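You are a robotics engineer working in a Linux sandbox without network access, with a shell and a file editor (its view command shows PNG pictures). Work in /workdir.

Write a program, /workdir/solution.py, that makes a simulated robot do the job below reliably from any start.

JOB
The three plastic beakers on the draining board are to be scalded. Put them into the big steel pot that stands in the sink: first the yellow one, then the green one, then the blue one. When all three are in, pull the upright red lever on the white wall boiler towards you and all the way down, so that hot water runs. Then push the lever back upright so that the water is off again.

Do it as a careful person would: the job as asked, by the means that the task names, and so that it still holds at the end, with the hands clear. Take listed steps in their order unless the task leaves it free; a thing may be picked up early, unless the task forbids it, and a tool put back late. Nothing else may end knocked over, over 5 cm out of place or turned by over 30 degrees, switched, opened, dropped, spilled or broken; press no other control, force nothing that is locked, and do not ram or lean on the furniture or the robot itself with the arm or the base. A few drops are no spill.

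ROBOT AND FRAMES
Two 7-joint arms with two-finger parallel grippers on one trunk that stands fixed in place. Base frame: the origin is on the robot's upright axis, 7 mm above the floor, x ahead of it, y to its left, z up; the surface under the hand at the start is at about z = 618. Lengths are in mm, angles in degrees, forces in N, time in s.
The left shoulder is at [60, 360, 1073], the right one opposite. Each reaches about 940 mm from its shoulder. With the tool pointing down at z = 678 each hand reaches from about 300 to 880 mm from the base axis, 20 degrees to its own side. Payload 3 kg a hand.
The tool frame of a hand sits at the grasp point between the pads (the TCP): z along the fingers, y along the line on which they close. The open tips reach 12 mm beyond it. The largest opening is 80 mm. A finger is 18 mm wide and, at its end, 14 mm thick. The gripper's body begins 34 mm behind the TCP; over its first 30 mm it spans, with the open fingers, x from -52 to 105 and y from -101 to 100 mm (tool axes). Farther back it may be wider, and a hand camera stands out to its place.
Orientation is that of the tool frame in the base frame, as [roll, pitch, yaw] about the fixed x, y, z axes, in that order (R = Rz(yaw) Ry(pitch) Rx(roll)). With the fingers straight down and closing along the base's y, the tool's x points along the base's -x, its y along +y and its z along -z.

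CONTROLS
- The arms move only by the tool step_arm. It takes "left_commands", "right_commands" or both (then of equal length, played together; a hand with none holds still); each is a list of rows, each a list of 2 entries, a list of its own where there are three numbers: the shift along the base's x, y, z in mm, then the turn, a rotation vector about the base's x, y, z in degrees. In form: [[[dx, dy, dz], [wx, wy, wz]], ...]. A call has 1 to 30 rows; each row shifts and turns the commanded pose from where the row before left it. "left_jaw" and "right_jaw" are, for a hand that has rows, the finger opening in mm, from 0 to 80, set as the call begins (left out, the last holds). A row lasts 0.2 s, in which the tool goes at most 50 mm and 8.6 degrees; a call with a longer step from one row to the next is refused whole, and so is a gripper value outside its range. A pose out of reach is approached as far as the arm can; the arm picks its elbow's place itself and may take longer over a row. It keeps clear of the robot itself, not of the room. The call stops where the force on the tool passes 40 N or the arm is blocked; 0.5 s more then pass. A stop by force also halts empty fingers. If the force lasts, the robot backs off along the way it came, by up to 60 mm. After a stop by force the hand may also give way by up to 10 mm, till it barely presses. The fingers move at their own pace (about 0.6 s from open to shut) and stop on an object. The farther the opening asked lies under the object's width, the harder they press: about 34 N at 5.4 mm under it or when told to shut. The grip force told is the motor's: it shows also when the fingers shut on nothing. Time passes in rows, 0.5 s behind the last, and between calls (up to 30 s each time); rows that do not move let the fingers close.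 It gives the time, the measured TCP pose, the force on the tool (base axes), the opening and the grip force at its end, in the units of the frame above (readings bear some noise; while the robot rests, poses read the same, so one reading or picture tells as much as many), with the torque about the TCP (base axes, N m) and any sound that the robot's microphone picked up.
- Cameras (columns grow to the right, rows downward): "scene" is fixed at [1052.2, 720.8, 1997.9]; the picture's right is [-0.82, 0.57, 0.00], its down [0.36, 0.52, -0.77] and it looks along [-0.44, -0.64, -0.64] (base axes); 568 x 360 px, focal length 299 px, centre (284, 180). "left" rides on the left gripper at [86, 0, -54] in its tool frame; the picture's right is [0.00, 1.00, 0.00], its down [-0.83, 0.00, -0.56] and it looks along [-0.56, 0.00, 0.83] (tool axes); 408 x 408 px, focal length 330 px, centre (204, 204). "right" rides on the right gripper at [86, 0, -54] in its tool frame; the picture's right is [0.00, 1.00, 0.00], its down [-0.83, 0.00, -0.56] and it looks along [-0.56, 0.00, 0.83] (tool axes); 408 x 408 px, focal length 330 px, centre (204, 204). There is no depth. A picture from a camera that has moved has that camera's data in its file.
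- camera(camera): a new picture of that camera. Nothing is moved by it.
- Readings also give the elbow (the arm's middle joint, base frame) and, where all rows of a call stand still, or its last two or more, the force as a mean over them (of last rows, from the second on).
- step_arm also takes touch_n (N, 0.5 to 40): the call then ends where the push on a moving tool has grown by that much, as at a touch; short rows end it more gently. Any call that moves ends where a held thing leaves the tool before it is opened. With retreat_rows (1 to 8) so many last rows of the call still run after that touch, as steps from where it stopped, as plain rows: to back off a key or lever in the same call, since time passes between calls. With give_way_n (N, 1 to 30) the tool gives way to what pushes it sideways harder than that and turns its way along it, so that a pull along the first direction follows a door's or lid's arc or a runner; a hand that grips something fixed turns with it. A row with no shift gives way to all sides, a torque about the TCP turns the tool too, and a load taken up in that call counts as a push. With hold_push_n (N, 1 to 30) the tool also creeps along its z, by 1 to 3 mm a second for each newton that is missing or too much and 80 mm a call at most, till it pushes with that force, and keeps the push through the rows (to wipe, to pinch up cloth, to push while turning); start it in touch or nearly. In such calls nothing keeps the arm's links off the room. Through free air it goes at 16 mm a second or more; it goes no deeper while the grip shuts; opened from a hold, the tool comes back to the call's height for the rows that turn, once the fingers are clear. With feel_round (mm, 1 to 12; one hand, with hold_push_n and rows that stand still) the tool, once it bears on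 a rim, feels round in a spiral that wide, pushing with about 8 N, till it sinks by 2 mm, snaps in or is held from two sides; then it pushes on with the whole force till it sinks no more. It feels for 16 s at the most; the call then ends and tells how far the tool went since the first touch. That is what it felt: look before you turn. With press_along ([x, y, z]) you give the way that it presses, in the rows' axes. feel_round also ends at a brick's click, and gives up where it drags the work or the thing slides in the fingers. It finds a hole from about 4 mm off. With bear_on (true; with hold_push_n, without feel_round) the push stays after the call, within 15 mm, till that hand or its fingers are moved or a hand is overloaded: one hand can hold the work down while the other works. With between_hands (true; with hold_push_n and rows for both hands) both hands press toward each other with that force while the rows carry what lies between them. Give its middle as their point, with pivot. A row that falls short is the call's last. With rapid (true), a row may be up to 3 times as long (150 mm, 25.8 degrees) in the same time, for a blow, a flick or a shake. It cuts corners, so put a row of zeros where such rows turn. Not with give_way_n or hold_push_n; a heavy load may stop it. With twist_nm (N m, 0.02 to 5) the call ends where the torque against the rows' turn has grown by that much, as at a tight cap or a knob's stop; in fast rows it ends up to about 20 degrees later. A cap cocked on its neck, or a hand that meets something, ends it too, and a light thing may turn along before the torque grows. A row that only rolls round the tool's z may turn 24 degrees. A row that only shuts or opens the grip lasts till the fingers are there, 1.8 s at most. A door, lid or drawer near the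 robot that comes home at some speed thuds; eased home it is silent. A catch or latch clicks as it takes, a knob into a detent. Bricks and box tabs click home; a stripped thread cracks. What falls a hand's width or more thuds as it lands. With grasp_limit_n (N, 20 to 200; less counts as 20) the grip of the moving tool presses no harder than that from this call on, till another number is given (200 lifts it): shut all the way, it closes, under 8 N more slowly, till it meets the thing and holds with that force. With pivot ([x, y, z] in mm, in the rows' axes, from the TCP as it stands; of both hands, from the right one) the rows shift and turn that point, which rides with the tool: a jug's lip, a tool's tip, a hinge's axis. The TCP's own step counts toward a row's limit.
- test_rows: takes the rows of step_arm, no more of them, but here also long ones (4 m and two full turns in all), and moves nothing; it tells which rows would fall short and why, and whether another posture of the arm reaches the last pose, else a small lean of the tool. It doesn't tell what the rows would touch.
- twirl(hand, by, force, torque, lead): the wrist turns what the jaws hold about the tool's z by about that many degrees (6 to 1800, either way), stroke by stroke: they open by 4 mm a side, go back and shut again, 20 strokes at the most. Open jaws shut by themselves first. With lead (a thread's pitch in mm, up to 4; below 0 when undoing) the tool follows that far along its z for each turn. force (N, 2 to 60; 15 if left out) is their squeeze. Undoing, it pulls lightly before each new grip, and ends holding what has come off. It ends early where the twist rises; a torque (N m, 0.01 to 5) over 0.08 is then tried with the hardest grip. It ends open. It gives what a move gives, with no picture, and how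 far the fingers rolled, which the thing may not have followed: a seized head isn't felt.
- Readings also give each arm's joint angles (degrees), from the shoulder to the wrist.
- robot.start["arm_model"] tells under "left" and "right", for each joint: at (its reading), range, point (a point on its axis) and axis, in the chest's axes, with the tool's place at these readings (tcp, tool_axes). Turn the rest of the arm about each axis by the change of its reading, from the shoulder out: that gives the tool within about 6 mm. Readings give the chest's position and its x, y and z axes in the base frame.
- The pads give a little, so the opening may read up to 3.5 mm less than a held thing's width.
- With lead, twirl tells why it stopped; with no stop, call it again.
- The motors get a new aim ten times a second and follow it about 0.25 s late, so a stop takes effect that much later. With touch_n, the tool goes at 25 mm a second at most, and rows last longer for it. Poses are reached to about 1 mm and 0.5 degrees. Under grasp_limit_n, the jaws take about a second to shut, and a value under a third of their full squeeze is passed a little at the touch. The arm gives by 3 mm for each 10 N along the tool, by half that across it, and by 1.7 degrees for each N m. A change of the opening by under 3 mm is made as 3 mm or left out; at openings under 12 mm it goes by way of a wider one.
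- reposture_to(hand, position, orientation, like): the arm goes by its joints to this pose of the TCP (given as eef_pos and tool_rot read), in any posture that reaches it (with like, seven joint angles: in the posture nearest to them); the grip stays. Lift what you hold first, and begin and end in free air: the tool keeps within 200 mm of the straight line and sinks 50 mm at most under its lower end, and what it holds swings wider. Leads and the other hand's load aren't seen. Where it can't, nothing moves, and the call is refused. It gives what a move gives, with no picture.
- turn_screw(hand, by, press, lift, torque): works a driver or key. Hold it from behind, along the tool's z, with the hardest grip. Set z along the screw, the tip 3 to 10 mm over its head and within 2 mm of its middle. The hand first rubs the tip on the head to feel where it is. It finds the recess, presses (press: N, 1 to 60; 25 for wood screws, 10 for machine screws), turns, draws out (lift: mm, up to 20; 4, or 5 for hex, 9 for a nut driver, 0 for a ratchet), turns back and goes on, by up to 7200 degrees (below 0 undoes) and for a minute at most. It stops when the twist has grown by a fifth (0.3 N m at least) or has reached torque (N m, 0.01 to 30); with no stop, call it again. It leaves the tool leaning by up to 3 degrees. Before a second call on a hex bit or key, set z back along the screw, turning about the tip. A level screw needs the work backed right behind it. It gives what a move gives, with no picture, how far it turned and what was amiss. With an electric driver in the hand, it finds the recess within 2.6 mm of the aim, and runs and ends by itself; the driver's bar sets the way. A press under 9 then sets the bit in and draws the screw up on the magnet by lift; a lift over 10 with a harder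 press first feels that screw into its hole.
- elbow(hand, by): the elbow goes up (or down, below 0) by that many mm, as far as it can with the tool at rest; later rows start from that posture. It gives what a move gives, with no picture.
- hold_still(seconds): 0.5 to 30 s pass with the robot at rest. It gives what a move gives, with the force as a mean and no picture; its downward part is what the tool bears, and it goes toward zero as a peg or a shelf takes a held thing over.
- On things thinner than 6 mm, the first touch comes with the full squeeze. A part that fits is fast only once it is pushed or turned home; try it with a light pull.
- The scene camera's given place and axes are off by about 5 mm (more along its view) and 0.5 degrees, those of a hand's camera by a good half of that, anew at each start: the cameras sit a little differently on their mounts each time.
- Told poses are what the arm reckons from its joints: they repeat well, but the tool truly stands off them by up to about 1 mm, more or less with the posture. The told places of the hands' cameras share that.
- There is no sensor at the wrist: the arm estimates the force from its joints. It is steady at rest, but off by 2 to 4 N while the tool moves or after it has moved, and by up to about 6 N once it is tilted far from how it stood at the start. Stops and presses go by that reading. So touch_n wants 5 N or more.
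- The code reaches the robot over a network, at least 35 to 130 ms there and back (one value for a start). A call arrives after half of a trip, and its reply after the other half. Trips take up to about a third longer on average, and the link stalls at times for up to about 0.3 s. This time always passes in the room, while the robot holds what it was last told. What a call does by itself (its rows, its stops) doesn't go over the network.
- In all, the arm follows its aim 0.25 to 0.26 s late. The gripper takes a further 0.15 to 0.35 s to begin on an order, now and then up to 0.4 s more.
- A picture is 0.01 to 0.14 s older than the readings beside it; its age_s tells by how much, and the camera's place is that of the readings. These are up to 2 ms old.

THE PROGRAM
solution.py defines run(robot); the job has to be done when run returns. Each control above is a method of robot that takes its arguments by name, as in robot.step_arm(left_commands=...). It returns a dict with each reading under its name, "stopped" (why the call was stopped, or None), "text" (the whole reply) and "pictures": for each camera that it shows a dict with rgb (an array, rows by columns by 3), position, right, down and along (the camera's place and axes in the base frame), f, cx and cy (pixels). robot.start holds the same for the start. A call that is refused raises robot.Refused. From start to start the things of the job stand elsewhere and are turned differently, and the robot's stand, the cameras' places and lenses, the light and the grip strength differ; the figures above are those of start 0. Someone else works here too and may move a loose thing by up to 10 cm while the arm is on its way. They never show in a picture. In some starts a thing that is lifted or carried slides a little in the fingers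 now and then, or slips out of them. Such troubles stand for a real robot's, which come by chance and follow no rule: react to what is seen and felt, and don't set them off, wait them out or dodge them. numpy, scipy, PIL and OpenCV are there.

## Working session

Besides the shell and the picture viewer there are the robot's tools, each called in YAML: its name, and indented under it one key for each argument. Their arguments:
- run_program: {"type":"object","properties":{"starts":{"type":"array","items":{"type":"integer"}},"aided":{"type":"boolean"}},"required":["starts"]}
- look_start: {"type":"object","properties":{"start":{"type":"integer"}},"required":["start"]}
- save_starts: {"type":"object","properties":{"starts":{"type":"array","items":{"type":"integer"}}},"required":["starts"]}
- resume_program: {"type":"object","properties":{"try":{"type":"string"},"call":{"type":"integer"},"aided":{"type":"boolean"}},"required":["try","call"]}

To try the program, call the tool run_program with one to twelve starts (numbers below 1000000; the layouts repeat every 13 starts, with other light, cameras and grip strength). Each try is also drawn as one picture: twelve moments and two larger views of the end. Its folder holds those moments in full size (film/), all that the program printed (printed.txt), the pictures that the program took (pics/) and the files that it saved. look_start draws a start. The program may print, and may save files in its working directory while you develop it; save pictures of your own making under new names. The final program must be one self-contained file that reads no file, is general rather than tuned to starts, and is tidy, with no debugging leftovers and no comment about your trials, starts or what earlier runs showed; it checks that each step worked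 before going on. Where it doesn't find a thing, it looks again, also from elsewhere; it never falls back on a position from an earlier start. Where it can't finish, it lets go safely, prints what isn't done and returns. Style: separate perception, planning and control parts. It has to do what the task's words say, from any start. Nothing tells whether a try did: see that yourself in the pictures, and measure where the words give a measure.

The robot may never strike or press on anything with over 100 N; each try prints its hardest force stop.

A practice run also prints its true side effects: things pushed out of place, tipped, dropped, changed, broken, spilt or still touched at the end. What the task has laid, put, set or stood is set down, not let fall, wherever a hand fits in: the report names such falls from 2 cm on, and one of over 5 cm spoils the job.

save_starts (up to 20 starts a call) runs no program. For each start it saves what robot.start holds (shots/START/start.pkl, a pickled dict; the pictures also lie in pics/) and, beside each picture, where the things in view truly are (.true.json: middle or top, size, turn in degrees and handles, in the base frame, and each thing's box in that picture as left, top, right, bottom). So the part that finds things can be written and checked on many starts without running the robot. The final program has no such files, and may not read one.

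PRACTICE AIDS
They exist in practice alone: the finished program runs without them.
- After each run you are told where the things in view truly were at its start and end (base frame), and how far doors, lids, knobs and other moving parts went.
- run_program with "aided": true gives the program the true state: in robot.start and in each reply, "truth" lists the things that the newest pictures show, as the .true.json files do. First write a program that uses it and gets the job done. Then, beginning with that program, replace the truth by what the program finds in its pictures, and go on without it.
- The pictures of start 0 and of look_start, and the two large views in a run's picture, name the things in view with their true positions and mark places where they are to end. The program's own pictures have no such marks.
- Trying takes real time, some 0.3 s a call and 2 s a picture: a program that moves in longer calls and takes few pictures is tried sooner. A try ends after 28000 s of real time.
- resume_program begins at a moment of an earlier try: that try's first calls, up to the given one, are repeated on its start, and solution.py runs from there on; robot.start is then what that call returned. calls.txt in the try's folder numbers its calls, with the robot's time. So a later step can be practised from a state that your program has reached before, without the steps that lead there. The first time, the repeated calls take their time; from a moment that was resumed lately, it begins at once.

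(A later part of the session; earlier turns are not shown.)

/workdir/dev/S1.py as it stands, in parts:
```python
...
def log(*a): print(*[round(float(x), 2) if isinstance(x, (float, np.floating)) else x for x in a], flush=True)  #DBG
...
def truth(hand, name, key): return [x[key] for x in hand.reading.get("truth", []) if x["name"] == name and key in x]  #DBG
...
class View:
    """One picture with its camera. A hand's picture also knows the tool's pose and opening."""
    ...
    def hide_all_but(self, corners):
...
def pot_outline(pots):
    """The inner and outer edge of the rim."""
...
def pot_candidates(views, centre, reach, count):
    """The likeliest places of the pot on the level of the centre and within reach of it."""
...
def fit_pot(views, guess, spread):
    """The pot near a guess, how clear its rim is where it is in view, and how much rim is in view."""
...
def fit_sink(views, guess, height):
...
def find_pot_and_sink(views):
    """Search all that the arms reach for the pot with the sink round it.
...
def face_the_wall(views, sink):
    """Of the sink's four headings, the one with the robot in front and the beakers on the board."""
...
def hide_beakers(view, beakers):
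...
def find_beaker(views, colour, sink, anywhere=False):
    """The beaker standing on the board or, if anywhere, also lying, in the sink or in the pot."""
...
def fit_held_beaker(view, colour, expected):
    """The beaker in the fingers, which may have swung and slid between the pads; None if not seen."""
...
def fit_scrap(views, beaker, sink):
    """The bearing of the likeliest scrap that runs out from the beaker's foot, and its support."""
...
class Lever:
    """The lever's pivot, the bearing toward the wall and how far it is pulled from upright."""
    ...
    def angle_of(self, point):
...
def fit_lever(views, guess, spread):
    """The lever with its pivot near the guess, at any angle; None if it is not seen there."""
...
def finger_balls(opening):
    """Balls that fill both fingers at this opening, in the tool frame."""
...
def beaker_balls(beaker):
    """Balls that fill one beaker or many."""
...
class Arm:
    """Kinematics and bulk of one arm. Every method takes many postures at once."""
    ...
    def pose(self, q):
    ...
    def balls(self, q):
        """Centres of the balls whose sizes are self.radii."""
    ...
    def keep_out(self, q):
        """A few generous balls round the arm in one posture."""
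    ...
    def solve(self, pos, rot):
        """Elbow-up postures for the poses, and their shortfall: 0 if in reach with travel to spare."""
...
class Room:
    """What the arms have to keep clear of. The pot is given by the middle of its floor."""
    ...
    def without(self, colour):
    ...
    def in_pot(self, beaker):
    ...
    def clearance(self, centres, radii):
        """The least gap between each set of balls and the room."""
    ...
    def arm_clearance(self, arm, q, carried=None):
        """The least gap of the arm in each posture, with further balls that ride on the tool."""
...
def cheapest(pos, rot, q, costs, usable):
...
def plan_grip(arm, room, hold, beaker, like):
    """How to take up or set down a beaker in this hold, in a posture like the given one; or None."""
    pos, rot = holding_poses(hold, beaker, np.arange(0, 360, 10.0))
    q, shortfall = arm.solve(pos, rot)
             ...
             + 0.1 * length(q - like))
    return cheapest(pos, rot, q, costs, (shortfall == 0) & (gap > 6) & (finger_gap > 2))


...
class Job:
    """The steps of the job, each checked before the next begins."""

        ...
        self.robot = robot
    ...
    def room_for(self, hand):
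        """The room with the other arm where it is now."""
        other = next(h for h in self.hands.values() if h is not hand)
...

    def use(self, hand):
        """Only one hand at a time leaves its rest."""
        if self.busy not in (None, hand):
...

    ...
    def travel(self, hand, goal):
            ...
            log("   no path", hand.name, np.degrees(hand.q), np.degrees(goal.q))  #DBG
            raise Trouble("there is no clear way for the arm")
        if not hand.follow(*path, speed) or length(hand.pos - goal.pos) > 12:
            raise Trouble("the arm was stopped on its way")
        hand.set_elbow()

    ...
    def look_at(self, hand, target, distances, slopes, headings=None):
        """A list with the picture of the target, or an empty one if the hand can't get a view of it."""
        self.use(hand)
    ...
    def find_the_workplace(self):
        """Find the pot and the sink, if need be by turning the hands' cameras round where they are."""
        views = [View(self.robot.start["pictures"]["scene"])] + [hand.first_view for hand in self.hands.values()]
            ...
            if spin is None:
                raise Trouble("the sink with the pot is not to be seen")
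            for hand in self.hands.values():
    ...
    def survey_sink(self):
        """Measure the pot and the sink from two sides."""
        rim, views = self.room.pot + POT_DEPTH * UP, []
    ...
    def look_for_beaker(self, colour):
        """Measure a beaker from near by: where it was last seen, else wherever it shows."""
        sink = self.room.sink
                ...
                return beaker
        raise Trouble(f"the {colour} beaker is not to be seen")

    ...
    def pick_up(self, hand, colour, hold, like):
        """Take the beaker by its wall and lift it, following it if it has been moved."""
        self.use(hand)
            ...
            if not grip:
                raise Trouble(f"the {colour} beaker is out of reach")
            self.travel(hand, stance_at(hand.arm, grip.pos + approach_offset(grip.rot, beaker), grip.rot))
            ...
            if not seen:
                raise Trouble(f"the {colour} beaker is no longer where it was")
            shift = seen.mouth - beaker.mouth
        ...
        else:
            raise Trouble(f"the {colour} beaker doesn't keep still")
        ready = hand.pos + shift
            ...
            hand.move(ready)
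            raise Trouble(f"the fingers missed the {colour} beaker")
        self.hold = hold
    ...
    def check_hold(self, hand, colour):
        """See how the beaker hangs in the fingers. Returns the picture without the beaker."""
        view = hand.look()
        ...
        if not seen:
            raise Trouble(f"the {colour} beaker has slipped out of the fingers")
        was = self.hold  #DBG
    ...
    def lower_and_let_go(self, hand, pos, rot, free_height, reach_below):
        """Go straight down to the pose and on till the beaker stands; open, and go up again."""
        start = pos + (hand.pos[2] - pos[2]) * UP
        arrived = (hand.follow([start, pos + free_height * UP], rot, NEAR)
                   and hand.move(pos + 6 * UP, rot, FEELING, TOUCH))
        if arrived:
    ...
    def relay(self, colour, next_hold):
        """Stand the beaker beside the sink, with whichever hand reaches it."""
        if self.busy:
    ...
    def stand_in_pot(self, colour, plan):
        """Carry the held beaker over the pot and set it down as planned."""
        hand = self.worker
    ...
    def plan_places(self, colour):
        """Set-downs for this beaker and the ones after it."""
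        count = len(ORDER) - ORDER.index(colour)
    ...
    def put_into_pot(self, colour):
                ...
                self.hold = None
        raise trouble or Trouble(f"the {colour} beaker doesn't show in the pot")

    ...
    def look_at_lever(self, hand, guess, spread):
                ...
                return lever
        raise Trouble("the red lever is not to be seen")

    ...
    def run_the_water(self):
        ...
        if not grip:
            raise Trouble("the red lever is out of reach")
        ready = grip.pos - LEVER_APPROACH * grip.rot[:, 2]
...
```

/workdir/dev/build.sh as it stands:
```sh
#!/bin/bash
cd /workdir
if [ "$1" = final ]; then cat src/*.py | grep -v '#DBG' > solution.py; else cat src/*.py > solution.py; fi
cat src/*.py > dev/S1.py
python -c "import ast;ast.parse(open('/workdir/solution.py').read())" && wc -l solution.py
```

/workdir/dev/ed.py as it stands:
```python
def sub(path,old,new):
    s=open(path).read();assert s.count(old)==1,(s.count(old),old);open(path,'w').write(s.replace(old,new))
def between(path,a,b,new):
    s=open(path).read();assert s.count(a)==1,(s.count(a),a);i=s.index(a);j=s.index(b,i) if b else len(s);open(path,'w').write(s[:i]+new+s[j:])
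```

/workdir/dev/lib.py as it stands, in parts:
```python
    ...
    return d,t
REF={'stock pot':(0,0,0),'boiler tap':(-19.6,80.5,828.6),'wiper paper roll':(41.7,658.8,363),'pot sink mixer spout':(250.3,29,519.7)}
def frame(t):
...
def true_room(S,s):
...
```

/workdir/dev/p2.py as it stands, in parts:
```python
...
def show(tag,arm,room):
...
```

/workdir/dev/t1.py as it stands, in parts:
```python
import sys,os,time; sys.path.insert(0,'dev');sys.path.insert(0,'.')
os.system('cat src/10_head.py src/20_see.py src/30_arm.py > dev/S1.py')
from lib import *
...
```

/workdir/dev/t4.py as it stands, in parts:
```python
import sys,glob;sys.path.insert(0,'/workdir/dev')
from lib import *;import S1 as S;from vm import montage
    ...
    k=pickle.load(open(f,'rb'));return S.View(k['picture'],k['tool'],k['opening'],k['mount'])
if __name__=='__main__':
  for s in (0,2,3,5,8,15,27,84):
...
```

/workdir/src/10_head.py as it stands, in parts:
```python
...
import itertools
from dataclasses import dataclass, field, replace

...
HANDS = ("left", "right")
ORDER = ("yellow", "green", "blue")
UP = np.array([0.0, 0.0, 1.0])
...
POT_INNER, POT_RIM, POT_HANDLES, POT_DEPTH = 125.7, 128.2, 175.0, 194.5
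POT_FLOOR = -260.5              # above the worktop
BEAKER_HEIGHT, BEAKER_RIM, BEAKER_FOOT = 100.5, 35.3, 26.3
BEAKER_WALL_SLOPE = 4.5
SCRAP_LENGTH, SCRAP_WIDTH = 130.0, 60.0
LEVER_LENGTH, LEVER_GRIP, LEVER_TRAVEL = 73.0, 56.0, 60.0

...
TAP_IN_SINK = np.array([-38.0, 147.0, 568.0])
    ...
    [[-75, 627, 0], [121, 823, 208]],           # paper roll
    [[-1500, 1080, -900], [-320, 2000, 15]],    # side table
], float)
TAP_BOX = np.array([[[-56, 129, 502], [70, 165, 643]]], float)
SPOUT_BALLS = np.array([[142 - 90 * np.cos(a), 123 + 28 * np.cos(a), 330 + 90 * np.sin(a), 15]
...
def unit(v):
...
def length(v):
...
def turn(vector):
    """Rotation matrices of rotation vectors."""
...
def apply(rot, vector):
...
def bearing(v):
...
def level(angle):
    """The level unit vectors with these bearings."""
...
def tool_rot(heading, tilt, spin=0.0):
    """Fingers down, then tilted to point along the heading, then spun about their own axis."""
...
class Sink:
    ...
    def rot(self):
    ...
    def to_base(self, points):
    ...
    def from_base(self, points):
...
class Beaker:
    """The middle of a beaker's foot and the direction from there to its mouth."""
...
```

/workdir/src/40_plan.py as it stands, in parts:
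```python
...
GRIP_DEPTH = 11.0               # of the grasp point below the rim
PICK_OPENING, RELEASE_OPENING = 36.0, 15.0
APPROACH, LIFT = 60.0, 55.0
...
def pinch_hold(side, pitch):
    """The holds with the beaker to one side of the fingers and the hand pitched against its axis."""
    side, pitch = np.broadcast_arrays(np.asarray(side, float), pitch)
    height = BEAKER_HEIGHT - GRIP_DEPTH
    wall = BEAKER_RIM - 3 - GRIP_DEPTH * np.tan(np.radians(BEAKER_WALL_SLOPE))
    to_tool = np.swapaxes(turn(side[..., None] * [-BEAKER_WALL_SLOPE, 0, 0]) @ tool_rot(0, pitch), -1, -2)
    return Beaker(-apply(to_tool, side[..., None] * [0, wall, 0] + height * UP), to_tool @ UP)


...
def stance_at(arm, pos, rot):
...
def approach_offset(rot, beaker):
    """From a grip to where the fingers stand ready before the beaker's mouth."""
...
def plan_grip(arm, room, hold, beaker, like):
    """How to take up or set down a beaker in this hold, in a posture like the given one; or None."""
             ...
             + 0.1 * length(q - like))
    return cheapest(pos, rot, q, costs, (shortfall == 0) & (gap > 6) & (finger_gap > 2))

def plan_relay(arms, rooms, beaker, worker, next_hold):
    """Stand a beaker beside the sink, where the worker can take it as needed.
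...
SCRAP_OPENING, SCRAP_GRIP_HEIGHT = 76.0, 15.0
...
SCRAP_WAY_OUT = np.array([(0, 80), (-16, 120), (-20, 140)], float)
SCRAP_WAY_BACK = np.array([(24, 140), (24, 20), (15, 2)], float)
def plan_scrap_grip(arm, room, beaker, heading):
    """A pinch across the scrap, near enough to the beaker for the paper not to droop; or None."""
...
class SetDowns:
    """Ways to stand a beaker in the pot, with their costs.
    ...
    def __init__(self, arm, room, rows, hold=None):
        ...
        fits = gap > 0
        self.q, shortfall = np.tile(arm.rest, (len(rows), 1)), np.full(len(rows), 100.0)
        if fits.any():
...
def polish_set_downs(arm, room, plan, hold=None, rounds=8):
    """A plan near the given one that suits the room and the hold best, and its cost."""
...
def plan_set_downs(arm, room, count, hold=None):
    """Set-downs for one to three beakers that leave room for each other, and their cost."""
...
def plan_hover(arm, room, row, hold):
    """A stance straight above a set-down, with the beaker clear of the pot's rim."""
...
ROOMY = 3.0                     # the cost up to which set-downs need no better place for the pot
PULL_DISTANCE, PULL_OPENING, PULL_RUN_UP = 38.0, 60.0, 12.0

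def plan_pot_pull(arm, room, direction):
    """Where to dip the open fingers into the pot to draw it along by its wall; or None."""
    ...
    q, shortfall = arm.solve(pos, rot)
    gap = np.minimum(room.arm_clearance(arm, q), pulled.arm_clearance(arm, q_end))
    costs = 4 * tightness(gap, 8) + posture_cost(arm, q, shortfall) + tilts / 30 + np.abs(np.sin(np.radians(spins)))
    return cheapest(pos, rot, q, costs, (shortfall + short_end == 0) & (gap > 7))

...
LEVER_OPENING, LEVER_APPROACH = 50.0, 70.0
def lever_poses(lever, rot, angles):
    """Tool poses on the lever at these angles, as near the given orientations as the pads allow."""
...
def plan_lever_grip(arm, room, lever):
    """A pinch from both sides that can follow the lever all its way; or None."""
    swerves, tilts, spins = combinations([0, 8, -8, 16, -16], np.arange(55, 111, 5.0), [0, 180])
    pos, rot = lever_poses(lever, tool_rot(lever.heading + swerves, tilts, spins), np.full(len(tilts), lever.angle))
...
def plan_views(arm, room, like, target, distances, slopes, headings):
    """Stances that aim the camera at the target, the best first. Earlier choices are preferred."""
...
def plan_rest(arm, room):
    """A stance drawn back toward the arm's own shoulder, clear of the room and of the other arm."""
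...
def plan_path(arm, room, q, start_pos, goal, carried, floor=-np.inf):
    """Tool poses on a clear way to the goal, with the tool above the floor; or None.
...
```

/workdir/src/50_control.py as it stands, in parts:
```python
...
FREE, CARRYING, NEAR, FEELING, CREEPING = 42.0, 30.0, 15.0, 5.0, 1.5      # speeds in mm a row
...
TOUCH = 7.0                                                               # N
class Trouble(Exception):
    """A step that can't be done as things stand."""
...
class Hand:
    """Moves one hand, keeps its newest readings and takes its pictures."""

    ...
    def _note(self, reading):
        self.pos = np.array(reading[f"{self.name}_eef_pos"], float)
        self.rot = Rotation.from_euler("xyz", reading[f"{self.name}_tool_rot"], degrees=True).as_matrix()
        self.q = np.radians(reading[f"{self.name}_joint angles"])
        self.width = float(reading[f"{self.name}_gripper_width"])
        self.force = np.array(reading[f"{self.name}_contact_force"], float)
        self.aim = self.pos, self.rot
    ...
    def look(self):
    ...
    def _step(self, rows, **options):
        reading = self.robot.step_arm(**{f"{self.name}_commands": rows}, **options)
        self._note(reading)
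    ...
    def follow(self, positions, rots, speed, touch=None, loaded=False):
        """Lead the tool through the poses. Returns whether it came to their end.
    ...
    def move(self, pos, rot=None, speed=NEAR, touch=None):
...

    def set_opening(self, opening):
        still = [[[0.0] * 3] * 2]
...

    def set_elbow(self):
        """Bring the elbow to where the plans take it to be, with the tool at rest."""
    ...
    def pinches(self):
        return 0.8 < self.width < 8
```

```bash
cd /workdir && cat > /tmp/e.py <<'EOF'
import sys;sys.path.insert(0,'/workdir/dev')
from ed import *
sub('src/40_plan.py','np.full(len(rows), 100.0)','np.full(len(rows), 1000.0)')
sub('src/10_head.py','''    [[-1500, 1080, -900], [-320, 2000, 15]],    # side table
''','''    [[-1500, 1080, -900], [-320, 2000, 15]],    # side table
    [[-1500, 1210, 0], [-450, 2000, 1500]],     # its shelves
''')
sub('src/40_plan.py','''    height = BEAKER_HEIGHT - GRIP_DEPTH
    wall = BEAKER_RIM - 3 - GRIP_DEPTH * np.tan(np.radians(BEAKER_WALL_SLOPE))
    to_tool = np.swapaxes(turn(side[..., None] * [-BEAKER_WALL_SLOPE, 0, 0]) @ tool_rot(0, pitch), -1, -2)
    return Beaker(-apply(to_tool, side[..., None] * [0, wall, 0] + height * UP), to_tool @ UP)
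''','''    height = BEAKER_HEIGHT - GRIP_DEPTH * np.cos(np.radians(pitch))
    wall = BEAKER_RIM - 3 - GRIP_DEPTH * np.tan(np.radians(BEAKER_WALL_SLOPE))
    to_tool = np.swapaxes(turn(side[..., None] * [-BEAKER_WALL_SLOPE, 0, 0]) @ tool_rot(0, pitch), -1, -2)
    return Beaker(-apply(to_tool, side[..., None] * [0, wall, 0] + height[..., None] * UP), to_tool @ UP)
''')
between('src/50_control.py','''    def set_opening(self''','''    def set_elbow(''','''    def feel_toward(self, pos, rot, touch=TOUCH):
        """Go gently to a pose, or till a touch comes twice at one place. Returns whether it arrived."""
        for attempt in range(6):
            before = self.pos
            if self.move(pos, rot, FEELING, touch):
                return True
            if attempt and length(self.pos - before) < 3:
                break
        return length(self.pos - pos) < 2

    def set_opening(self, opening):
        """Move the fingers and wait till they are there or have met something."""
        still = [[[0.0] * 3] * 2]
        for _ in range(4):
            before = self.width
            if abs(before - opening) < 1.5:
                break
            stopped = self._step(2 * still, **{f"{self.name}_jaw": float(opening)})
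            if not stopped and abs(self.width - before) < 0.5:
                break

''')
sub('src/50_control.py','''        return 0.8 < self.width < 8
''','''        """Whether the shut fingers have something thin between them."""
        return 0.8 < self.width < 11
''')
EOF
python /tmp/e.py; cat > src/60_job.py <<'EOF'

# ======================================================================================
# The job
# ======================================================================================

ATTEMPTS = 6


class Job:
    """The steps of the job, each checked before the next begins."""

    def __init__(self, robot):
        self.robot = robot
        self.hands = {name: Hand(robot, name) for name in HANDS}
        self.room = None
        self.worker = None              # the hand that reaches into the pot
        self.busy = None                # the hand that is out of its rest
        self.hold = None                # of the beaker in the busy hand
        self.taken_from = None          # where that beaker stood
        self.paper_free = set()         # the beakers known to have no paper on them
        self.pot_drawn = False
        self.water_ran = False

    # ---- getting about

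    def room_for(self, hand):
        """The room with the other arm where it is now."""
        other = next(h for h in self.hands.values() if h is not hand)
        return replace(self.room, other_arm=other.arm.keep_out(other.q))

    def nearest_hand(self, point):
        return min(self.hands.values(), key=lambda hand: length(hand.arm.shoulder - point))

    def use(self, hand):
        """Only one hand at a time leaves its rest."""
        if self.busy not in (None, hand):
            self.rest(self.busy)
        self.busy = hand

    def rest(self, hand):
        self.busy = hand
        self.travel(hand, plan_rest(hand.arm, self.room))
        self.busy = None

    def way_to(self, hand, goal):
        carried, floor = finger_balls(hand.width), -np.inf
        if self.hold:
            carried, floor = np.r_[carried, beaker_balls(self.hold)], min(hand.pos[2], goal.pos[2]) - 10
        return plan_path(hand.arm, self.room_for(hand), hand.q, hand.pos, goal, carried, floor)

    def travel(self, hand, goal, by_rest=True):
        """Go to a stance by a clear way, if need be by way of the arm's rest."""
        self.use(hand)
        path = self.way_to(hand, goal)
        if path is None: log("   no path", hand.name, np.degrees(hand.q), np.degrees(goal.q))  #DBG
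        if path is None and by_rest:
            self.travel(hand, plan_rest(hand.arm, self.room), by_rest=False)
            path = self.way_to(hand, goal)
        if path is None:
            raise Trouble("there is no clear way for the arm")
        if not hand.follow(*path, CARRYING if self.hold else FREE) or length(hand.pos - goal.pos) > 12:
            raise Trouble("the arm was stopped on its way")
        hand.set_elbow()

    def look_at(self, hand, target, distances, slopes, headings=None):
        """A list with the picture of the target, or an empty one if the hand can't get a view of it."""
        self.use(hand)
        if headings is None:
            headings = bearing(target - hand.arm.shoulder) + np.array([0, 25, -25, 50, -50, 80, -80])
        hand.set_opening(80)
        for stance in plan_views(hand.arm, self.room_for(hand), hand.q, target, distances, slopes, headings)[:8]:
            if self.way_to(hand, stance):
                self.travel(hand, stance)
                return [hand.look()]
        log("   no view", hand.name, target)  #DBG
        return []

    # ---- finding things

    def find_the_workplace(self):
        """Find the pot and the sink, if need be by turning the hands' cameras round where they are."""
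        views = [View(self.robot.start["pictures"]["scene"])] + [hand.first_view for hand in self.hands.values()]
        for spin in (45, -90, 130, None):
            found = find_pot_and_sink(views)
            sink = found and face_the_wall(views, found[1])
            if sink:
                break
            if spin is None:
                raise Trouble("the sink with the pot is not to be seen")
            for hand in self.hands.values():
                hand.move(hand.pos, turn(spin * UP) @ hand.rot, FREE)
                views.append(hand.look())
        beakers = {colour: find_beaker(views, colour, sink) for colour in ORDER}
        self.room = Room(sink, found[0], {colour: b for colour, b in beakers.items() if b})
        self.worker = self.nearest_hand(self.room.pot)
        log("first", self.worker.name, self.room.pot, sink, {c: b.foot for c, b in self.room.beakers.items()})  #DBG
        for hand in self.hands.values():
            self.rest(hand)
        self.survey_sink()

    def survey_sink(self):
        """Measure the pot and the sink from two sides."""
        rim, views = self.room.pot + POT_DEPTH * UP, []
        toward = bearing(rim - self.worker.arm.shoulder)
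        for side in (-1, 1):
            headings = toward + side * np.array([30, 15, 0])
            views += self.look_at(self.worker, rim, (420, 370, 470), (52, 45, 60), headings)
        pot = self.locate_pot(views, 4)
        sink = fit_sink(views, self.room.sink, pot[2] - POT_FLOOR)[0]
        for beaker in self.room.beakers.values():
            beaker.foot[2] = sink.origin[2]
        self.room = replace(self.room, sink=sink, pot=pot)
        log("survey", pot, sink)  #DBG

    def locate_pot(self, views, height_spread=0.3):
        for guess in pot_candidates(views, self.room.pot, (120, 120), 2) if views else []:
            pot, clarity, seen = fit_pot(views, guess, [4, 4, height_spread])
            log("   pot", pot, round(clarity, 2), round(seen, 2))  #DBG
            if clarity > 0.4 and seen > 0.15:
                return pot
        raise Trouble("the pot is not to be seen")

    def look_into_pot(self, wanted=()):
        """Measure the pot and the beakers in it again. Returns the wanted colours that don't show."""
        missing = set(wanted)
        for swerve in (0, 50, -50):
            rim = self.room.pot + POT_DEPTH * UP
            headings = bearing(rim - self.worker.arm.shoulder) + swerve + np.array([0, 25, -25, 50, -50])
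            views = self.look_at(self.worker, rim - 40 * UP, (370, 330, 410), (68, 62, 55), headings)
            self.room.pot = self.locate_pot(views)
            views[0].hide_all_but(pot_outline(self.room.pot)[0])
            found = {colour: find_beaker(views, colour, self.room.sink, anywhere=True) for colour in ORDER}
            found = {colour: b for colour, b in found.items() if b and self.room.in_pot(b)}
            log("   in pot", {c: (b.foot - self.room.pot, b.upright) for c, b in found.items()})  #DBG
            self.room.beakers.update(found)
            missing -= set(found)
            if not missing:
                break
        return missing

    def look_for_beaker(self, colour):
        """Measure a beaker from near by: where it was last seen, else wherever it shows."""
        sink = self.room.sink

        def check(place, distances=(340, 400, 460, 540)):
            views = self.look_at(self.nearest_hand(place), place, distances, (52, 45, 60, 38))
            return views and find_beaker(views, colour, sink, anywhere=True)

        def hints():
            yield self.room.beakers.get(colour)
            yield find_beaker([View(self.robot.camera(camera="scene")["pictures"]["scene"])], colour, sink, True)
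            yield Beaker(self.room.pot)
            for along in (350, 750, 0, 1000):
                yield check(sink.to_base([-140, along, 0]), (520, 460, 600))

        for hint in hints():
            if hint and self.room.in_pot(hint) and not self.look_into_pot([colour]):
                return self.room.beakers[colour]
            beaker = hint and check(hint.middle)
            if beaker and length(beaker.middle - hint.middle) > 70:
                self.room.beakers[colour] = beaker
                beaker = check(beaker.middle)
            if beaker:
                log("found", colour, beaker.middle, beaker.upright)  #DBG
                self.room.beakers[colour] = beaker
                return beaker
        raise Trouble(f"the {colour} beaker is not to be seen")

    def see_again(self, views, colour):
        """Measure a beaker on the board anew. Returns how far its mouth is from where it was thought to be."""
        before = self.room.beakers[colour]
        seen = views and find_beaker(views, colour, self.room.sink, anywhere=not before.upright)
        if not seen:
            raise Trouble(f"the {colour} beaker is no longer where it was")
        self.room.beakers[colour] = seen
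        log("   again", seen.middle, "shift", seen.mouth - before.mouth)  #DBG
        return seen.mouth - before.mouth

    # ---- paper at a beaker

    def free_from_paper(self, colour):
        """Paper that touches a beaker's foot may have caught on it and would be carried into the pot."""
        sink, foot = self.room.sink, self.room.beakers[colour].foot
        hand = self.nearest_hand(foot)

        def find_paper():
            if length(self.see_again(views[-1:], colour)) > 15:
                raise Trouble(f"the {colour} beaker doesn't keep still")
            hide_beakers(views[-1], self.room.beakers.values())
            heading, support = fit_scrap(views, self.room.beakers[colour], sink)
            log("   paper", heading - sink.heading, support)  #DBG
            grip = support > 0.35 and plan_scrap_grip(hand.arm, self.room_for(hand), self.room.beakers[colour], heading)
            return grip, np.array([level(heading), UP]), support

        headings = sink.heading + np.array([90, 70, 110, 55, 40, -90, -65, -40, 0])
        views = self.look_at(hand, foot + 60 * level(sink.heading), (340, 390, 300, 460), (60, 52, 68), headings)
        grip, axes, _ = find_paper()
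        if grip:
            self.travel(hand, stance_at(hand.arm, grip.pos + SCRAP_WAY_BACK[0] @ axes, grip.rot))
            views.append(hand.look())
            grip, axes, support = find_paper()
            if grip and support > 0.48:
                self.unhook(hand, grip, axes)
                self.paper_free.add(colour)
                self.see_again([hand.look()], colour)
        self.paper_free.add(colour)

    @staticmethod
    def unhook(hand, grip, axes):
        """Slide the paper up and off the beaker's wall, and lay it back just clear of the beaker."""
        above = grip.pos + SCRAP_WAY_BACK[0] @ axes
        for _ in range(3):
            hand.set_opening(SCRAP_OPENING)
            hand.follow([above, grip.pos + 30 * UP], grip.rot, NEAR)
            hand.feel_toward(grip.pos, grip.rot)
            hand.set_opening(0)
            for way, speed in ((SCRAP_WAY_OUT, FEELING), (SCRAP_WAY_BACK, NEAR)):
                lifted = hand.pinches
                for pos in grip.pos + way @ axes:
                    if hand.pinches and not hand.move(pos, grip.rot, speed):
                        hand.move(pos, grip.rot, speed)
            log("   unhooked", lifted, hand.width)  #DBG
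            hand.set_opening(80)
            hand.move(above, grip.rot)
            if lifted:
                return
        raise Trouble("the paper at a beaker can't be taken hold of")

    # ---- handling the beakers

    def pick_up(self, hand, colour, hold, like):
        """Take the beaker by its wall and lift it, following it if it has been moved."""
        self.use(hand)
        hand.set_opening(80)
        for _ in range(4):
            beaker = self.room.beakers[colour]
            grip = plan_grip(hand.arm, self.room_for(hand).without(colour), hold, beaker, like)
            if not grip:
                raise Trouble(f"the {colour} beaker is out of reach")
            self.travel(hand, stance_at(hand.arm, grip.pos + approach_offset(grip.rot, beaker), grip.rot))
            shift = self.see_again([hand.look()], colour)
            if length(shift) < 8:
                break
        else:
            raise Trouble(f"the {colour} beaker doesn't keep still")
        ready = hand.pos + shift
        hand.set_opening(PICK_OPENING)
        if hand.move(ready, grip.rot) and hand.feel_toward(grip.pos + shift, grip.rot):
            hand.set_opening(0)
        if not hand.pinches:
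            hand.set_opening(PICK_OPENING)
            hand.move(ready)
            raise Trouble(f"the fingers missed the {colour} beaker")
        self.hold, self.taken_from = hold, self.room.beakers.pop(colour)
        hand.move(hand.pos + LIFT * UP)
        log("   lifted", hand.name, hand.width, hand.force, np.degrees(hand.q))  #DBG
        if not hand.pinches:
            self.room.beakers[colour] = self.taken_from
            hand.move(ready)
            raise Trouble(f"the {colour} beaker has slipped out of the fingers")

    def check_hold(self, hand, colour):
        """See how the beaker hangs in the fingers. Returns the picture without the beaker."""
        view = hand.look()
        expected = Beaker(hand.pos + hand.rot @ self.hold.foot, hand.rot @ self.hold.axis)
        seen = fit_held_beaker(view, colour, expected) if hand.pinches else None
        if not seen:
            raise Trouble(f"the {colour} beaker has slipped in the fingers")
        was = self.hold  #DBG
        self.hold = Beaker((seen.foot - hand.pos) @ hand.rot, seen.axis @ hand.rot)
        log("   hold", self.hold.foot - was.foot, np.degrees(self.hold.axis - was.axis), hand.width)  #DBG
        hide_beakers(view, [seen])
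        return view

    def set_down(self, hand, colour, pos, rot, free_height, reach_below, early=14):
        """Go straight down to the pose and on till the beaker stands; open, and go up again.

        A beaker that meets something more than `early` above its place is taken up again.
        """
        start = pos + (hand.pos[2] - pos[2]) * UP
        if hand.follow([start, pos + free_height * UP], rot, NEAR) and hand.feel_toward(pos + 5 * UP, rot):
            hand.move(pos - reach_below * UP, rot, CREEPING, TOUCH - 2)
        log("   down", hand.pos - pos, hand.force, hand.width)  #DBG
        stands = hand.pinches and hand.pos[2] < pos[2] + early
        if stands:
            hand.set_opening(RELEASE_OPENING)
            self.room.beakers[colour] = Beaker(pos + rot @ self.hold.foot)
            self.hold = None
        hand.move(start, rot)
        if not stands:
            raise Trouble(f"the {colour} beaker didn't come down to its place")

    def stand_on_board(self, hand, colour, spot):
        """Carry the held beaker to a place on the board and set it down there."""
        def plan():
            put = plan_grip(hand.arm, self.room_for(hand), self.hold, spot, hand.q)
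            if not put:
                raise Trouble(f"there is no place for the {colour} beaker")
            self.travel(hand, stance_at(hand.arm, put.pos + LIFT * UP, put.rot))
            return put

        plan()
        self.check_hold(hand, colour)
        put = plan()
        self.set_down(hand, colour, put.pos, put.rot, 25, 6)

    def relay(self, colour, next_hold):
        """Stand the beaker beside the sink, with whichever hand reaches it."""
        if self.busy:
            self.rest(self.busy)
        arms = {name: hand.arm for name, hand in self.hands.items()}
        rooms = {name: self.room_for(hand).without(colour) for name, hand in self.hands.items()}
        plan = plan_relay(arms, rooms, self.room.beakers[colour], self.worker.name, next_hold)
        if not plan:
            raise Trouble(f"the {colour} beaker is out of reach")
        name, hold, spot = plan
        log("relay", name, hold, self.room.sink.from_base(spot.foot))  #DBG
        self.pick_up(self.hands[name], colour, hold, arms[name].rest)
        self.taken_from = spot
        self.stand_on_board(self.hands[name], colour, spot)

    def stand_in_pot(self, colour, plan, early):
        """Carry the held beaker over the pot and set it down as planned."""
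        hand = self.worker
        self.travel(hand, plan_hover(hand.arm, self.room_for(hand), plan[0], self.hold))
        self.room.pot = self.locate_pot([self.check_hold(hand, colour)])
        room = self.room_for(hand)
        plan, cost = polish_set_downs(hand.arm, room, plan, self.hold)
        if cost > ROOMY:
            plan, cost = min((plan, cost), plan_set_downs(hand.arm, room, len(plan), self.hold), key=lambda p: p[1])
        down = SetDowns(hand.arm, room, plan[:1], self.hold)
        log("   plan", round(cost, 1), plan[0], "gap", down.gap, np.degrees(down.q[0]))  #DBG
        self.travel(hand, plan_hover(hand.arm, room, plan[0], self.hold))
        self.set_down(hand, colour, down.pos[0], down.rot[0], 120, min(5, down.gap[0]), early)

    def draw_pot_nearer(self):
        """Ease the pot a little toward the arm, with the open fingers against the inside of its wall."""
        hand = self.worker
        self.use(hand)
        self.pot_drawn = True
        for swerve in (0, 15, -15, 30, -30, 45, -45):
            direction = level(bearing(hand.arm.shoulder - self.room.pot) + swerve)
            dip = plan_pot_pull(hand.arm, self.room_for(hand), direction)
            if dip:
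                break
        else:
            return
        log("pull", swerve, dip.cost, dip.rot[:, 2] * 57)  #DBG
        above, before = dip.pos + 110 * UP, self.room.pot
        self.look_into_pot()
        if length(self.room.pot - before) > 8:
            self.pot_drawn = False
            raise Trouble("the pot doesn't keep still")
        self.travel(hand, stance_at(hand.arm, above, dip.rot))
        hand.set_opening(PULL_OPENING)
        if hand.feel_toward(dip.pos, dip.rot):
            hand.feel_toward(dip.pos + (PULL_RUN_UP + PULL_DISTANCE) * direction, dip.rot, 3 * TOUCH)
            log("   pulled", hand.pos - dip.pos, hand.force)  #DBG
            hand.move(hand.pos - PULL_RUN_UP * direction, dip.rot)
        hand.move(above, dip.rot)
        self.look_into_pot()

    def plan_places(self, colour):
        """Set-downs for this beaker and the ones after it."""
        count = len(ORDER) - ORDER.index(colour)
        plan, cost = plan_set_downs(self.worker.arm, self.room.without(colour), count)
        log("plan", round(cost, 1), plan[0])  #DBG
        if cost > ROOMY and count == len(ORDER) and not self.pot_drawn:
            self.draw_pot_nearer()
            return self.plan_places(colour)
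        return plan

    def bring_to_pot(self, colour, early):
        """One attempt at a beaker. Returns whether it is then seen in the pot."""
        beaker = self.look_for_beaker(colour)
        if self.room.in_pot(beaker):
            return True
        plan = self.plan_places(colour)
        if beaker.upright and colour not in self.paper_free:
            self.free_from_paper(colour)
        arm, room = self.worker.arm, self.room.without(colour)
        hold, like = pinch_hold(*plan[0, 6:]), SetDowns(arm, room, plan[:1]).q[0]
        if not (beaker.upright and plan_grip(arm, room, hold, self.room.beakers[colour], like)):
            self.relay(colour, hold)
        self.pick_up(self.worker, colour, hold, like)
        self.stand_in_pot(colour, plan, early)
        return not self.look_into_pot([colour])

    def put_into_pot(self, colour):
        """After two attempts, a beaker may also come to rest on what is in the pot."""
        trouble = Trouble(f"the {colour} beaker doesn't show in the pot")
        for attempt in range(ATTEMPTS):
            try:
                if self.bring_to_pot(colour, 14 if attempt < 2 else 2 * BEAKER_RIM):
                    return
            except Trouble as error:
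                log("TROUBLE", error)  #DBG
                trouble = error
                if self.hold and self.busy.pinches:
                    self.stand_on_board(self.busy, colour, self.taken_from)
                    self.look_into_pot()
                self.hold = None
        raise trouble

    def check_pot(self):
        """Make sure that all the beakers are still in the pot."""
        missing = self.look_into_pot(ORDER)
        for colour in ORDER:
            if colour in missing:
                self.put_into_pot(colour)

    # ---- the lever

    def look_at_lever(self, hand, guess, spread):
        target, views = guess.pivot + 30 * UP, []
        for swerves in ((30, 20, 10, 45), (-30, -20, -10, -45), (0, 10, -10), (55, -55)):
            views += self.look_at(hand, target, (230, 280, 330), (5, 20, 35), guess.heading + np.array(swerves))
            lever = len(views) > 1 and fit_lever(views, guess, spread)
            if lever:
                log("lever", lever)  #DBG
                return lever
        raise Trouble("the red lever is not to be seen")

    @staticmethod
    def swing_lever(hand, lever, rot, end):
        """Lead the pinched lever to one end of its travel. Returns whether its stop was felt there."""
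        def lead(angle):
            angles = np.linspace(lever.angle_of(hand.aim[0]), angle, 12)[1:]
            return hand.follow(*lever_poses(lever, rot, angles), FEELING, loaded=True)

        def still_to_go():
            return way * (end - lever.angle_of(hand.pos))

        way = 1 if end else -1
        if still_to_go() > 6:
            lead(end - 6 * way)
        log("   lever", lever.angle_of(hand.aim[0]), lever.angle_of(hand.pos), hand.force, hand.width, truth(hand, "boiler tap", "now"))  #DBG
        for angle in end + way * np.arange(-3, 20, 1.5):
            before = still_to_go()
            free = lead(angle)
            if not free or length(hand.force) > 33 or (before - still_to_go() < 0.4 and before < 6):
                break
        log("   lever", angle, lever.angle_of(hand.pos), hand.force, hand.width, truth(hand, "boiler tap", "now"))  #DBG
        return still_to_go() < 6 and hand.width > LEVER_WIDTH / 2

    def work_lever(self, hand, lever):
        """Pinch the lever, pull it down unless that is done, push it upright, and let go."""
        grip = plan_lever_grip(hand.arm, self.room_for(hand), lever)
        if not grip:
            raise Trouble("the red lever is out of reach")
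        back = -LEVER_APPROACH * grip.rot[:, 2]
        self.travel(hand, stance_at(hand.arm, grip.pos + back, grip.rot))
        hand.set_opening(LEVER_OPENING)
        if hand.feel_toward(grip.pos, grip.rot):
            hand.set_opening(0)
        if abs(hand.width - LEVER_WIDTH) < 7:
            self.water_ran = self.water_ran or self.swing_lever(hand, lever, grip.rot, LEVER_TRAVEL)
            self.swing_lever(hand, lever, grip.rot, 0)
        hand.set_opening(LEVER_OPENING)
        hand.move(hand.pos + back)

    def run_the_water(self):
        sink = self.room.sink
        guess = Lever(sink.to_base(TAP_IN_SINK), sink.heading, 0.0)
        hand = self.nearest_hand(guess.pivot)
        lever = self.look_at_lever(hand, guess, 10)
        for _ in range(ATTEMPTS):
            self.work_lever(hand, lever)
            lever = self.look_at_lever(hand, lever, 2)
            if self.water_ran and lever.angle < 4:
                return
        raise Trouble("the lever is not upright" if self.water_ran else "the lever didn't go all the way down")

    # ---- the end

    def finish(self):
        """Lower a beaker that is still held onto what is under it, and draw the hand back."""
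        hand = self.busy
        if not hand:
            return
        if self.hold and hand.pinches:
            start = hand.pos
            hand.feel_toward(np.r_[start[:2], self.room.pot[2] + BEAKER_HEIGHT - GRIP_DEPTH], hand.rot)
            hand.set_opening(RELEASE_OPENING)
            hand.move(start)
        self.hold = None
        self.rest(hand)


def run(robot):
    job = Job(robot)
    steps = [("finding the sink and the pot", job.find_the_workplace)]
    steps += [(f"putting the {colour} beaker into the pot", partial(job.put_into_pot, colour)) for colour in ORDER]
    steps += [("checking the pot", job.check_pot), ("turning the water on and off", job.run_the_water)]
    for part in (steps, [("drawing the hands back", job.finish)]):
        for index, (_, step) in enumerate(part):
            try:
                step()
            except (Trouble, robot.Refused) as error:
                print(f"Not done, as {error}:", "; ".join(name for name, _ in part[index:]))
                break
    print("." * 0 + "\n" * 3000)  #DBG
EOF
sed -i 's/^LEVER_LENGTH, LEVER_GRIP, LEVER_TRAVEL = 73.0, 56.0, 60.0/LEVER_LENGTH, LEVER_WIDTH, LEVER_GRIP, LEVER_TRAVEL = 73.0, 18.0, 56.0, 60.0/; s/^from dataclasses import dataclass, field, replace/&\nfrom functools import partial/' src/10_head.py; dev/build.sh
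cat > dev/fake.py <<'EOF'
"""Kinematic dry run of the job with perfect perception."""
import sys,io,contextlib,time;sys.path.insert(0,'/workdir/dev')
from lib import *;import S1 as S;from S1 import *
import copy
W={}
class FV:
    def __init__(s,p,tool=None,*a): s.tool=tool
    def __getattr__(s,n): return lambda *a,**k:None
S.View=FV;S.find_mount_error=lambda v:np.zeros(3);S.keep=lambda *a:None;S.hide_beakers=lambda *a:None
S.find_pot_and_sink=lambda v:(W['room'].pot.copy(),W['room'].sink);S.face_the_wall=lambda v,s:s
S.find_beaker=lambda v,c,s,anywhere=False:copy.deepcopy(W['room'].beakers.get(c))
S.pot_candidates=lambda *a:[0];S.fit_pot=lambda *a:(W['room'].pot.copy(),1,1);S.fit_sink=lambda v,s,h:(s,1)
S.fit_held_beaker=lambda v,c,e:e;S.fit_lever=lambda v,g,s:g
S.fit_scrap=lambda v,b,s:(s.heading+1,float(length(s.from_base(b.foot)[:2]-[-238,394])<6))
class R:
    class Refused(Exception):pass
    def __init__(s,d):
        s.start=d;s.arms={h:Arm(d,h) for h in HANDS};s.q={h:a.rest.copy() for h,a in s.arms.items()};s.w={h:80 for h in HANDS};s.held={};s.t=0
        s.aim={h:s.arms[h].pose(s.q[h]) for h in HANDS}
    def read(s):
        r=dict(stopped=None,t=s.t)
        for h in HANDS:
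            p,m=s.arms[h].pose(s.q[h]);r.update({h+'_eef_pos':p,h+'_tool_rot':Rotation.from_matrix(m).as_euler('xyz',degrees=True),h+'_joint angles':np.degrees(s.q[h]),h+'_gripper_width':s.w[h],h+'_contact_force':np.zeros(3)})
        return r
    def camera(s,camera):return dict(pictures={camera:None})
    def reposture_to(s,hand,position,orientation,like):s.q[hand]=np.radians(like);s.t+=1.5;return s.read()
    def step_arm(s,**k):
        h='left' if 'left_commands' in k else 'right';a=s.arms[h];room=W['room'];p,m=s.aim[h]
        assert 1<=len(k[h+'_commands'])<=30
        if h+'_jaw' in k:
            j=k[h+'_jaw'];s.w[h]=j
            if j==0:
                s.w[h]=18 if p[2]>1400 else 4
                for c,b in list(room.beakers.items()):
                    if length(b.mouth-p)<45:s.held[h]=(c,Beaker((b.foot-p)@m,b.axis@m));del room.beakers[c]
            elif h in s.held:
                c,b=s.held.pop(h);f=p+m@b.foot;f[2]=room.pot[2] if f[2]<800 else room.sink.origin[2];room.beakers[c]=Beaker(f)
        p0=p
        for d,w in k[h+'_commands']:
            assert length(np.array(d))<=50 and length(np.array(w))<=8.6,(d,w)
            p=p+d;m=turn(w)@m;q=s.q[h][None]
            for _ in range(4):c,miss=a.step(q,p,m);q=np.clip(q+c,a.low,a.high)
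            if miss[0]>3:print('MISS',h,miss,np.degrees(q))
            s.q[h]=q[0];s.t+=0.2
        if k.get('touch_n',0)>20:room.pot=room.pot+unit(p-p0)*38
        s.aim[h]=p,m;s.t+=0.8
        return s.read()
def dry(s,change=None):
    d,room=true_room(S,s)
    if change:change(room)
    W['room']=room;r=R(d);o=io.StringIO();t0=time.time()
    with contextlib.redirect_stdout(o):S.run(r)
    L=[l.strip() for l in o.getvalue().split('\n') if l.strip()]
    keep=[l[:90] if not l.startswith('relay') else 'relay '+l.split()[1]+l[l.index('axis=')+11:] for l in L if l.startswith(('TROUBLE','Not','no ','MISS','pull ','relay'))]
    print(s,f'{r.t:.0f}s cpu {time.time()-t0:.0f}',[l.split()[1] for l in L if l.startswith('plan') and 'gap' in l],keep[:7],flush=True)
if __name__=='__main__':
    for s in map(int,sys.argv[1:]):dry(s)
EOF
export OMP_NUM_THREADS=1; (python dev/fake.py 11 51 14 8 15 24 3 16 5 9 4 > /tmp/a.txt 2>&1 & python dev/fake.py 0 6 84 12 1 10 23 2 82 26 27 > /tmp/b.txt 2>&1; wait); cat /tmp/a.txt /tmp/b.txt
```

```text
1801 solution.py
11 298s cpu 16 ['0.4', '0.4', '0.2'] []
51 289s cpu 15 ['0.4', '0.3', '0.1'] []
14 163s cpu 24 ['0.5', '0.2'] ['no view left [944.1 -12.6 903.7]', 'TROUBLE the blue beaker is no longer where it was', 'no view left [944.1 -12.6 903.7]', 'TROUBLE the blue beaker is no longer where it was', 'no view left [944.1 -12.6 903.7]', 'TROUBLE the blue beaker is no longer where it was', 'no view left [944.1 -12.6 903.7]']
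8 279s cpu 15 ['0.4', '0.2', '0.1'] []
15 277s cpu 14 ['0.5', '0.2', '0.1'] []
24 317s cpu 16 ['0.4', '0.2', '0.1'] ['relay left[ 0. , -0.1, -1. ])) [-235.  331.    0.]']
3 389s cpu 18 ['0.5', '0.3', '0.2'] ['relay left[ 0. , -0.1, -1. ])) [-235.  331.    0.]', 'relay left[ 0. , -0.1, -1. ])) [-235.  331.    0.]']
16 318s cpu 15 ['0.5', '0.4', '0.1'] ['relay left[ 0. , -0.1, -1. ])) [-235.  331.    0.]']
5 310s cpu 15 ['0.4', '0.3', '0.1'] ['relay left[ 0. , -0.1, -1. ])) [-235.  331.    0.]']
9 331s cpu 16 ['0.4', '0.3', '0.1'] ['relay left[ 0. , -0.1, -1. ])) [-235.  331.    0.]']
4 311s cpu 16 ['0.4', '0.2', '0.1'] ['relay left[ 0. , -0.1, -1. ])) [-235.  331.    0.]']
0 310s cpu 15 ['0.5', '0.3', '0.1'] ['relay left[ 0. ,  0.1, -1. ])) [-235.  331.    0.]']
6 357s cpu 16 ['0.5', '0.2', '0.1'] ['relay left[ 0. , -0.1, -1. ])) [-235.  331.    0.]']
84 314s cpu 15 ['1.0', '0.5', '0.3'] ['relay left[ 0. , -0.1, -1. ])) [-235.  331.    0.]']
12 330s cpu 15 ['0.4', '0.3', '0.1'] ['relay left[ 0. ,  0.1, -1. ])) [-235.  331.    0.]']
1 333s cpu 15 ['0.5', '0.4', '0.1'] ['relay left[ 0. , -0.1, -1. ])) [-235.  331.    0.]']
10 316s cpu 16 ['0.7', '0.4', '0.2'] ['relay left[ 0. , -0.1, -1. ])) [-235.  331.    0.]']
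/workdir/dev/S1.py:1236: UserWarning: Gimbal lock detected. Setting third angle to zero since it is not possible to uniquely determine all angles.
  reading = self.robot.step_arm(**{f"{self.name}_commands": rows}, **options)
23 350s cpu 21 ['0.9', '0.4', '0.2'] ['pull 0 0.24 [  0.   0. -57.]', 'relay left[ 0. , -0.1, -1. ])) [-235.  331.    0.]', 'MISS right [3.6] [[  6.5  47.3   1.6  25.2 -10.1  17.7   8.5]]', 'MISS right [6.1] [[ 7.6 47.5 -2.  24.9 -5.9 17.7  7.2]]', 'MISS right [6.] [[ 8.3 45.9 -3.9 28.  -4.  16.2  6.7]]', 'MISS right [6.7] [[ 8.6 49.2 -5.3 22.3 -1.7 18.7  5.7]]', 'MISS right [39.3] [[ 8.5 50.8 -5.9 19.4 -0.8 20.   5.4]]']
2 341s cpu 17 ['1.8', '1.0', '0.5'] ['relay left[ 0. ,  0.1, -1. ])) [-235.  331.    0.]']
82 48s cpu 22 [] ['pull 45 1.25 [  0.   0. -57.]', 'no path left [11.9 38.9 -5.9 65.5  3.8 74.8 -1.7] [  13.    69.3   -0.    29.     0.    83', 'MISS left [16.5] [[  13.8   90.5    7.1    6.    -7.1   85.3 -128.8]]', 'MISS left [44.1] [[  14.3   92.1    7.2    6.    -7.1   86.7 -128.6]]', 'MISS left [67.1] [[  14.7   93.4    7.2    6.    -7.1   87.9 -128.5]]', 'MISS left [84.6] [[  15.1   94.5    7.2    6.    -7.2   88.8 -128.4]]', 'MISS left [98.1] [[  15.5   95.3    7.2    6.    -7.2   89.6 -128.2]]']
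26 291s cpu 15 ['1.1', '0.7', '0.4'] ['no view left [ 802.   458.1 1497.1]', 'no view left [ 802.   458.1 1497.1]']
27 321s cpu 20 ['1.0', '0.6', '0.3'] ['pull 45 0.3 [  0.   0. -57.]', 'no view left [ 819.3  378.3 1487.4]', 'no view left [ 819.3  378.3 1487.4]']
```

```bash
cd /workdir && cat > /tmp/e.py <<'EOF'
import sys;sys.path.insert(0,'/workdir/dev')
from ed import *
sub('src/40_plan.py','np.arange(55, 111, 5.0)','np.arange(57, 113, 5.0)')
sub('src/40_plan.py','PULL_DISTANCE, PULL_OPENING, PULL_RUN_UP = 38.0, 60.0, 12.0','PULL_DISTANCE, PULL_OPENING, PULL_RUN_UP, PULL_DIP = 38.0, 60.0, 12.0, 80.0')
sub('src/40_plan.py','''    gap = np.minimum(room.arm_clearance(arm, q), pulled''','''    shortfall += short_end + arm.solve(pos + PULL_DIP * UP, rot)[1]
    gap = np.minimum(room.arm_clearance(arm, q), pulled''')
sub('src/40_plan.py','(shortfall + short_end == 0)','(shortfall == 0)')
sub('src/60_job.py','dip.pos + 110 * UP','dip.pos + PULL_DIP * UP')
sub('src/60_job.py','''        grip, axes, _ = find_paper()
''','''        views = views or self.look_at(hand, foot, *BEAKER_VIEWS)
        grip, axes, _ = find_paper()
''')
sub('src/60_job.py','''ATTEMPTS = 6
''','''ATTEMPTS = 6
BEAKER_VIEWS = (340, 400, 460, 540), (52, 45, 60, 38)       # distances and slopes, the best first
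WIDE_VIEWS = (520, 460, 600), (52, 45, 60, 38)
''')
sub('src/60_job.py','''distances=(340, 400, 460, 540)):
            views = self.look_at(self.nearest_hand(place), place, distances, (52, 45, 60, 38))''','''choices=BEAKER_VIEWS):
            views = self.look_at(self.nearest_hand(place), place, *choices)''')
sub('src/60_job.py','0]), (520, 460, 600))','0]), WIDE_VIEWS)')
sub('dev/fake.py',"    print(s,f'{r.t","    open('/tmp/dry.log','w').write('\\n'.join(L))\n    print(s,f'{r.t")
EOF
python /tmp/e.py; dev/build.sh; python dev/fake.py 14 82 | cut -c1-300; grep -v elbow /tmp/dry.log | head -20 | cut -c1-200
```

```text
1805 solution.py
14 326s cpu 19 ['0.5', '0.2', '0.1'] ['no view left [944.1 -12.6 903.7]', 'relay left[ 0.7,  0.1, -0.7])) [-235.  331.    0.]']
82 297s cpu 32 ['121.2', '42.6', '10.6'] ['no view left [ 856.9  280.6 1500.2]', 'no view left [ 856.9  280.6 1500.2]', 'no view left [ 856.9  280.6 1500.2]', 'no view left [ 856.9  280.6 1500.2]']
first left [921.7 237.1 641.8] Sink(origin=array([985.2, 199.4, 902.2]), heading=43.17975602106134) {'yellow': array([642. , 247. , 902.2]), 'green': array([541. , 324. , 902.2]), 'blue': array([314. 
pot [921.7 237.1 641.8] 1 1
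survey [921.7 237.1 641.8] Sink(origin=array([985.2, 199.4, 902.2]), heading=43.17975602106134)
found yellow [642.  247.  952.5] True
plan 137.6 [-21.4  59.4 168.7   4.4  -4.   20.9   1.  -11.6]
plan 137.6 [-21.4  59.4 168.7   4.4  -4.   20.9   1.  -11.6]
again [642.  247.  952.5] shift [0. 0. 0.]
paper 1.0 0.0
again [642.  247.  952.5] shift [0. 0. 0.]
lifted left 4.0 [0. 0. 0.] [   2.9    4.3   12.4  120.3   -9.2   44.8 -168.9]
hold [-0.  0. -0.] [ 0.  0. -0.] 4.0
pot [921.7 237.1 641.8] 1 1
plan 121.2 [-23.1  54.5 183.4   6.   -7.4  25.6   1.  -12.7] gap [-3.2] [   9.4   76.4   -0.2   46.2  -20.5   42.3 -154.1]
down [ 0.  -0.   3.2] [0. 0. 0.] 4.0
pot [921.7 237.1 641.8] 1 1
in pot {'yellow': (array([-23.1,  54.5,   0. ]), True)}
found green [541.  324.  952.5] True
plan 65.3 [  14.6    8.5 -155.9   15.7   -6.5   18.8   -1.   -21.6]
again [541.  324.  952.5] shift [0. 0. 0.]
paper 1.0 1.0
```

```bash
cd /workdir && cat > /tmp/t.py <<'EOF'
import sys,inspect;sys.path.insert(0,'/workdir/dev');sys.argv=sys.argv[:1]
from p2 import *
src=inspect.getsource(plan_pot_pull).replace("    return cheapest(","    print(np.c_[tilts,spins,shortfall,gap,pulled.clearance(arm.balls(q_end)[:,:15],arm.radii[:15])][:24].T)\n    return cheapest(")
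exec(src)
for s in (82,):
    d,room=true_room(S,s);arm=min((Arm(d,h) for h in HANDS),key=lambda a:length(a.shoulder-room.pot))
    for sw in (0,20):
        dr=level(bearing(arm.shoulder-room.pot)+sw);st=plan_pot_pull(arm,room,dr)
EOF
python /tmp/t.py
```

```text
[[   0.    0.    0.    0.    0.    0.    5.    5.    5.    5.    5.    5.   10.   10.   10.   10.   10.   10.   15.   15.   15.   15.   15.   15.]
 [   0.   20.  -20.  180.  160. -160.    0.   20.  -20.  180.  160. -160.    0.   20.  -20.  180.  160. -160.    0.   20.  -20.  180.  160. -160.]
 [   0.    0.    0.    0.    0.    0.    0.    0.    0.    0.    0.    0.    0.    0.    0.    0.    0.    0.    0.    0.    0.    0.    0.    0.]
 [ -25.  -21.  -25.  -13.   -5.  -21.  -29.  -23.  -34.  -23.  -21.  -23.  -33.  -35.  -37.  -33.  -35.  -35.  -45.  -48.  -48.  -45.  -48.  -48.]
 [ -10.   -5.   -5.  -10.   -5.   -5.  -23.  -21.  -21.  -23.  -21.  -21.  -33.  -35.  -35.  -33.  -35.  -35.  -45.  -48.  -48.  -45.  -48.  -48.]]
[[   0.    0.    0.    0.    0.    0.    5.    5.    5.    5.    5.    5.   10.   10.   10.   10.   10.   10.   15.   15.   15.   15.   15.   15.]
 [   0.   20.  -20.  180.  160. -160.    0.   20.  -20.  180.  160. -160.    0.   20.  -20.  180.  160. -160.    0.   20.  -20.  180.  160. -160.]
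 [   0.    0.    0.    0.    0.    0.    0.    0.    0.    0.    0.    0.    0.    0.    0.    0.    0.    0.    0.    0.    0.    0.    0.    0.]
 [ -10.   -4.   -4.  -10.   -4.   -4.  -24.  -22.  -20.  -24.  -20.  -22.  -36.  -37.  -33.  -36.  -33.  -37.  -48.  -51.  -45.  -48.  -45.  -51.]
 [ -10.   -4.   -4.  -10.   -4.   -4.  -24.  -22.  -20.  -24.  -20.  -22.  -36.  -37.  -33.  -36.  -33.  -37.  -48.  -51.  -45.  -48.  -45.  -51.]]
```

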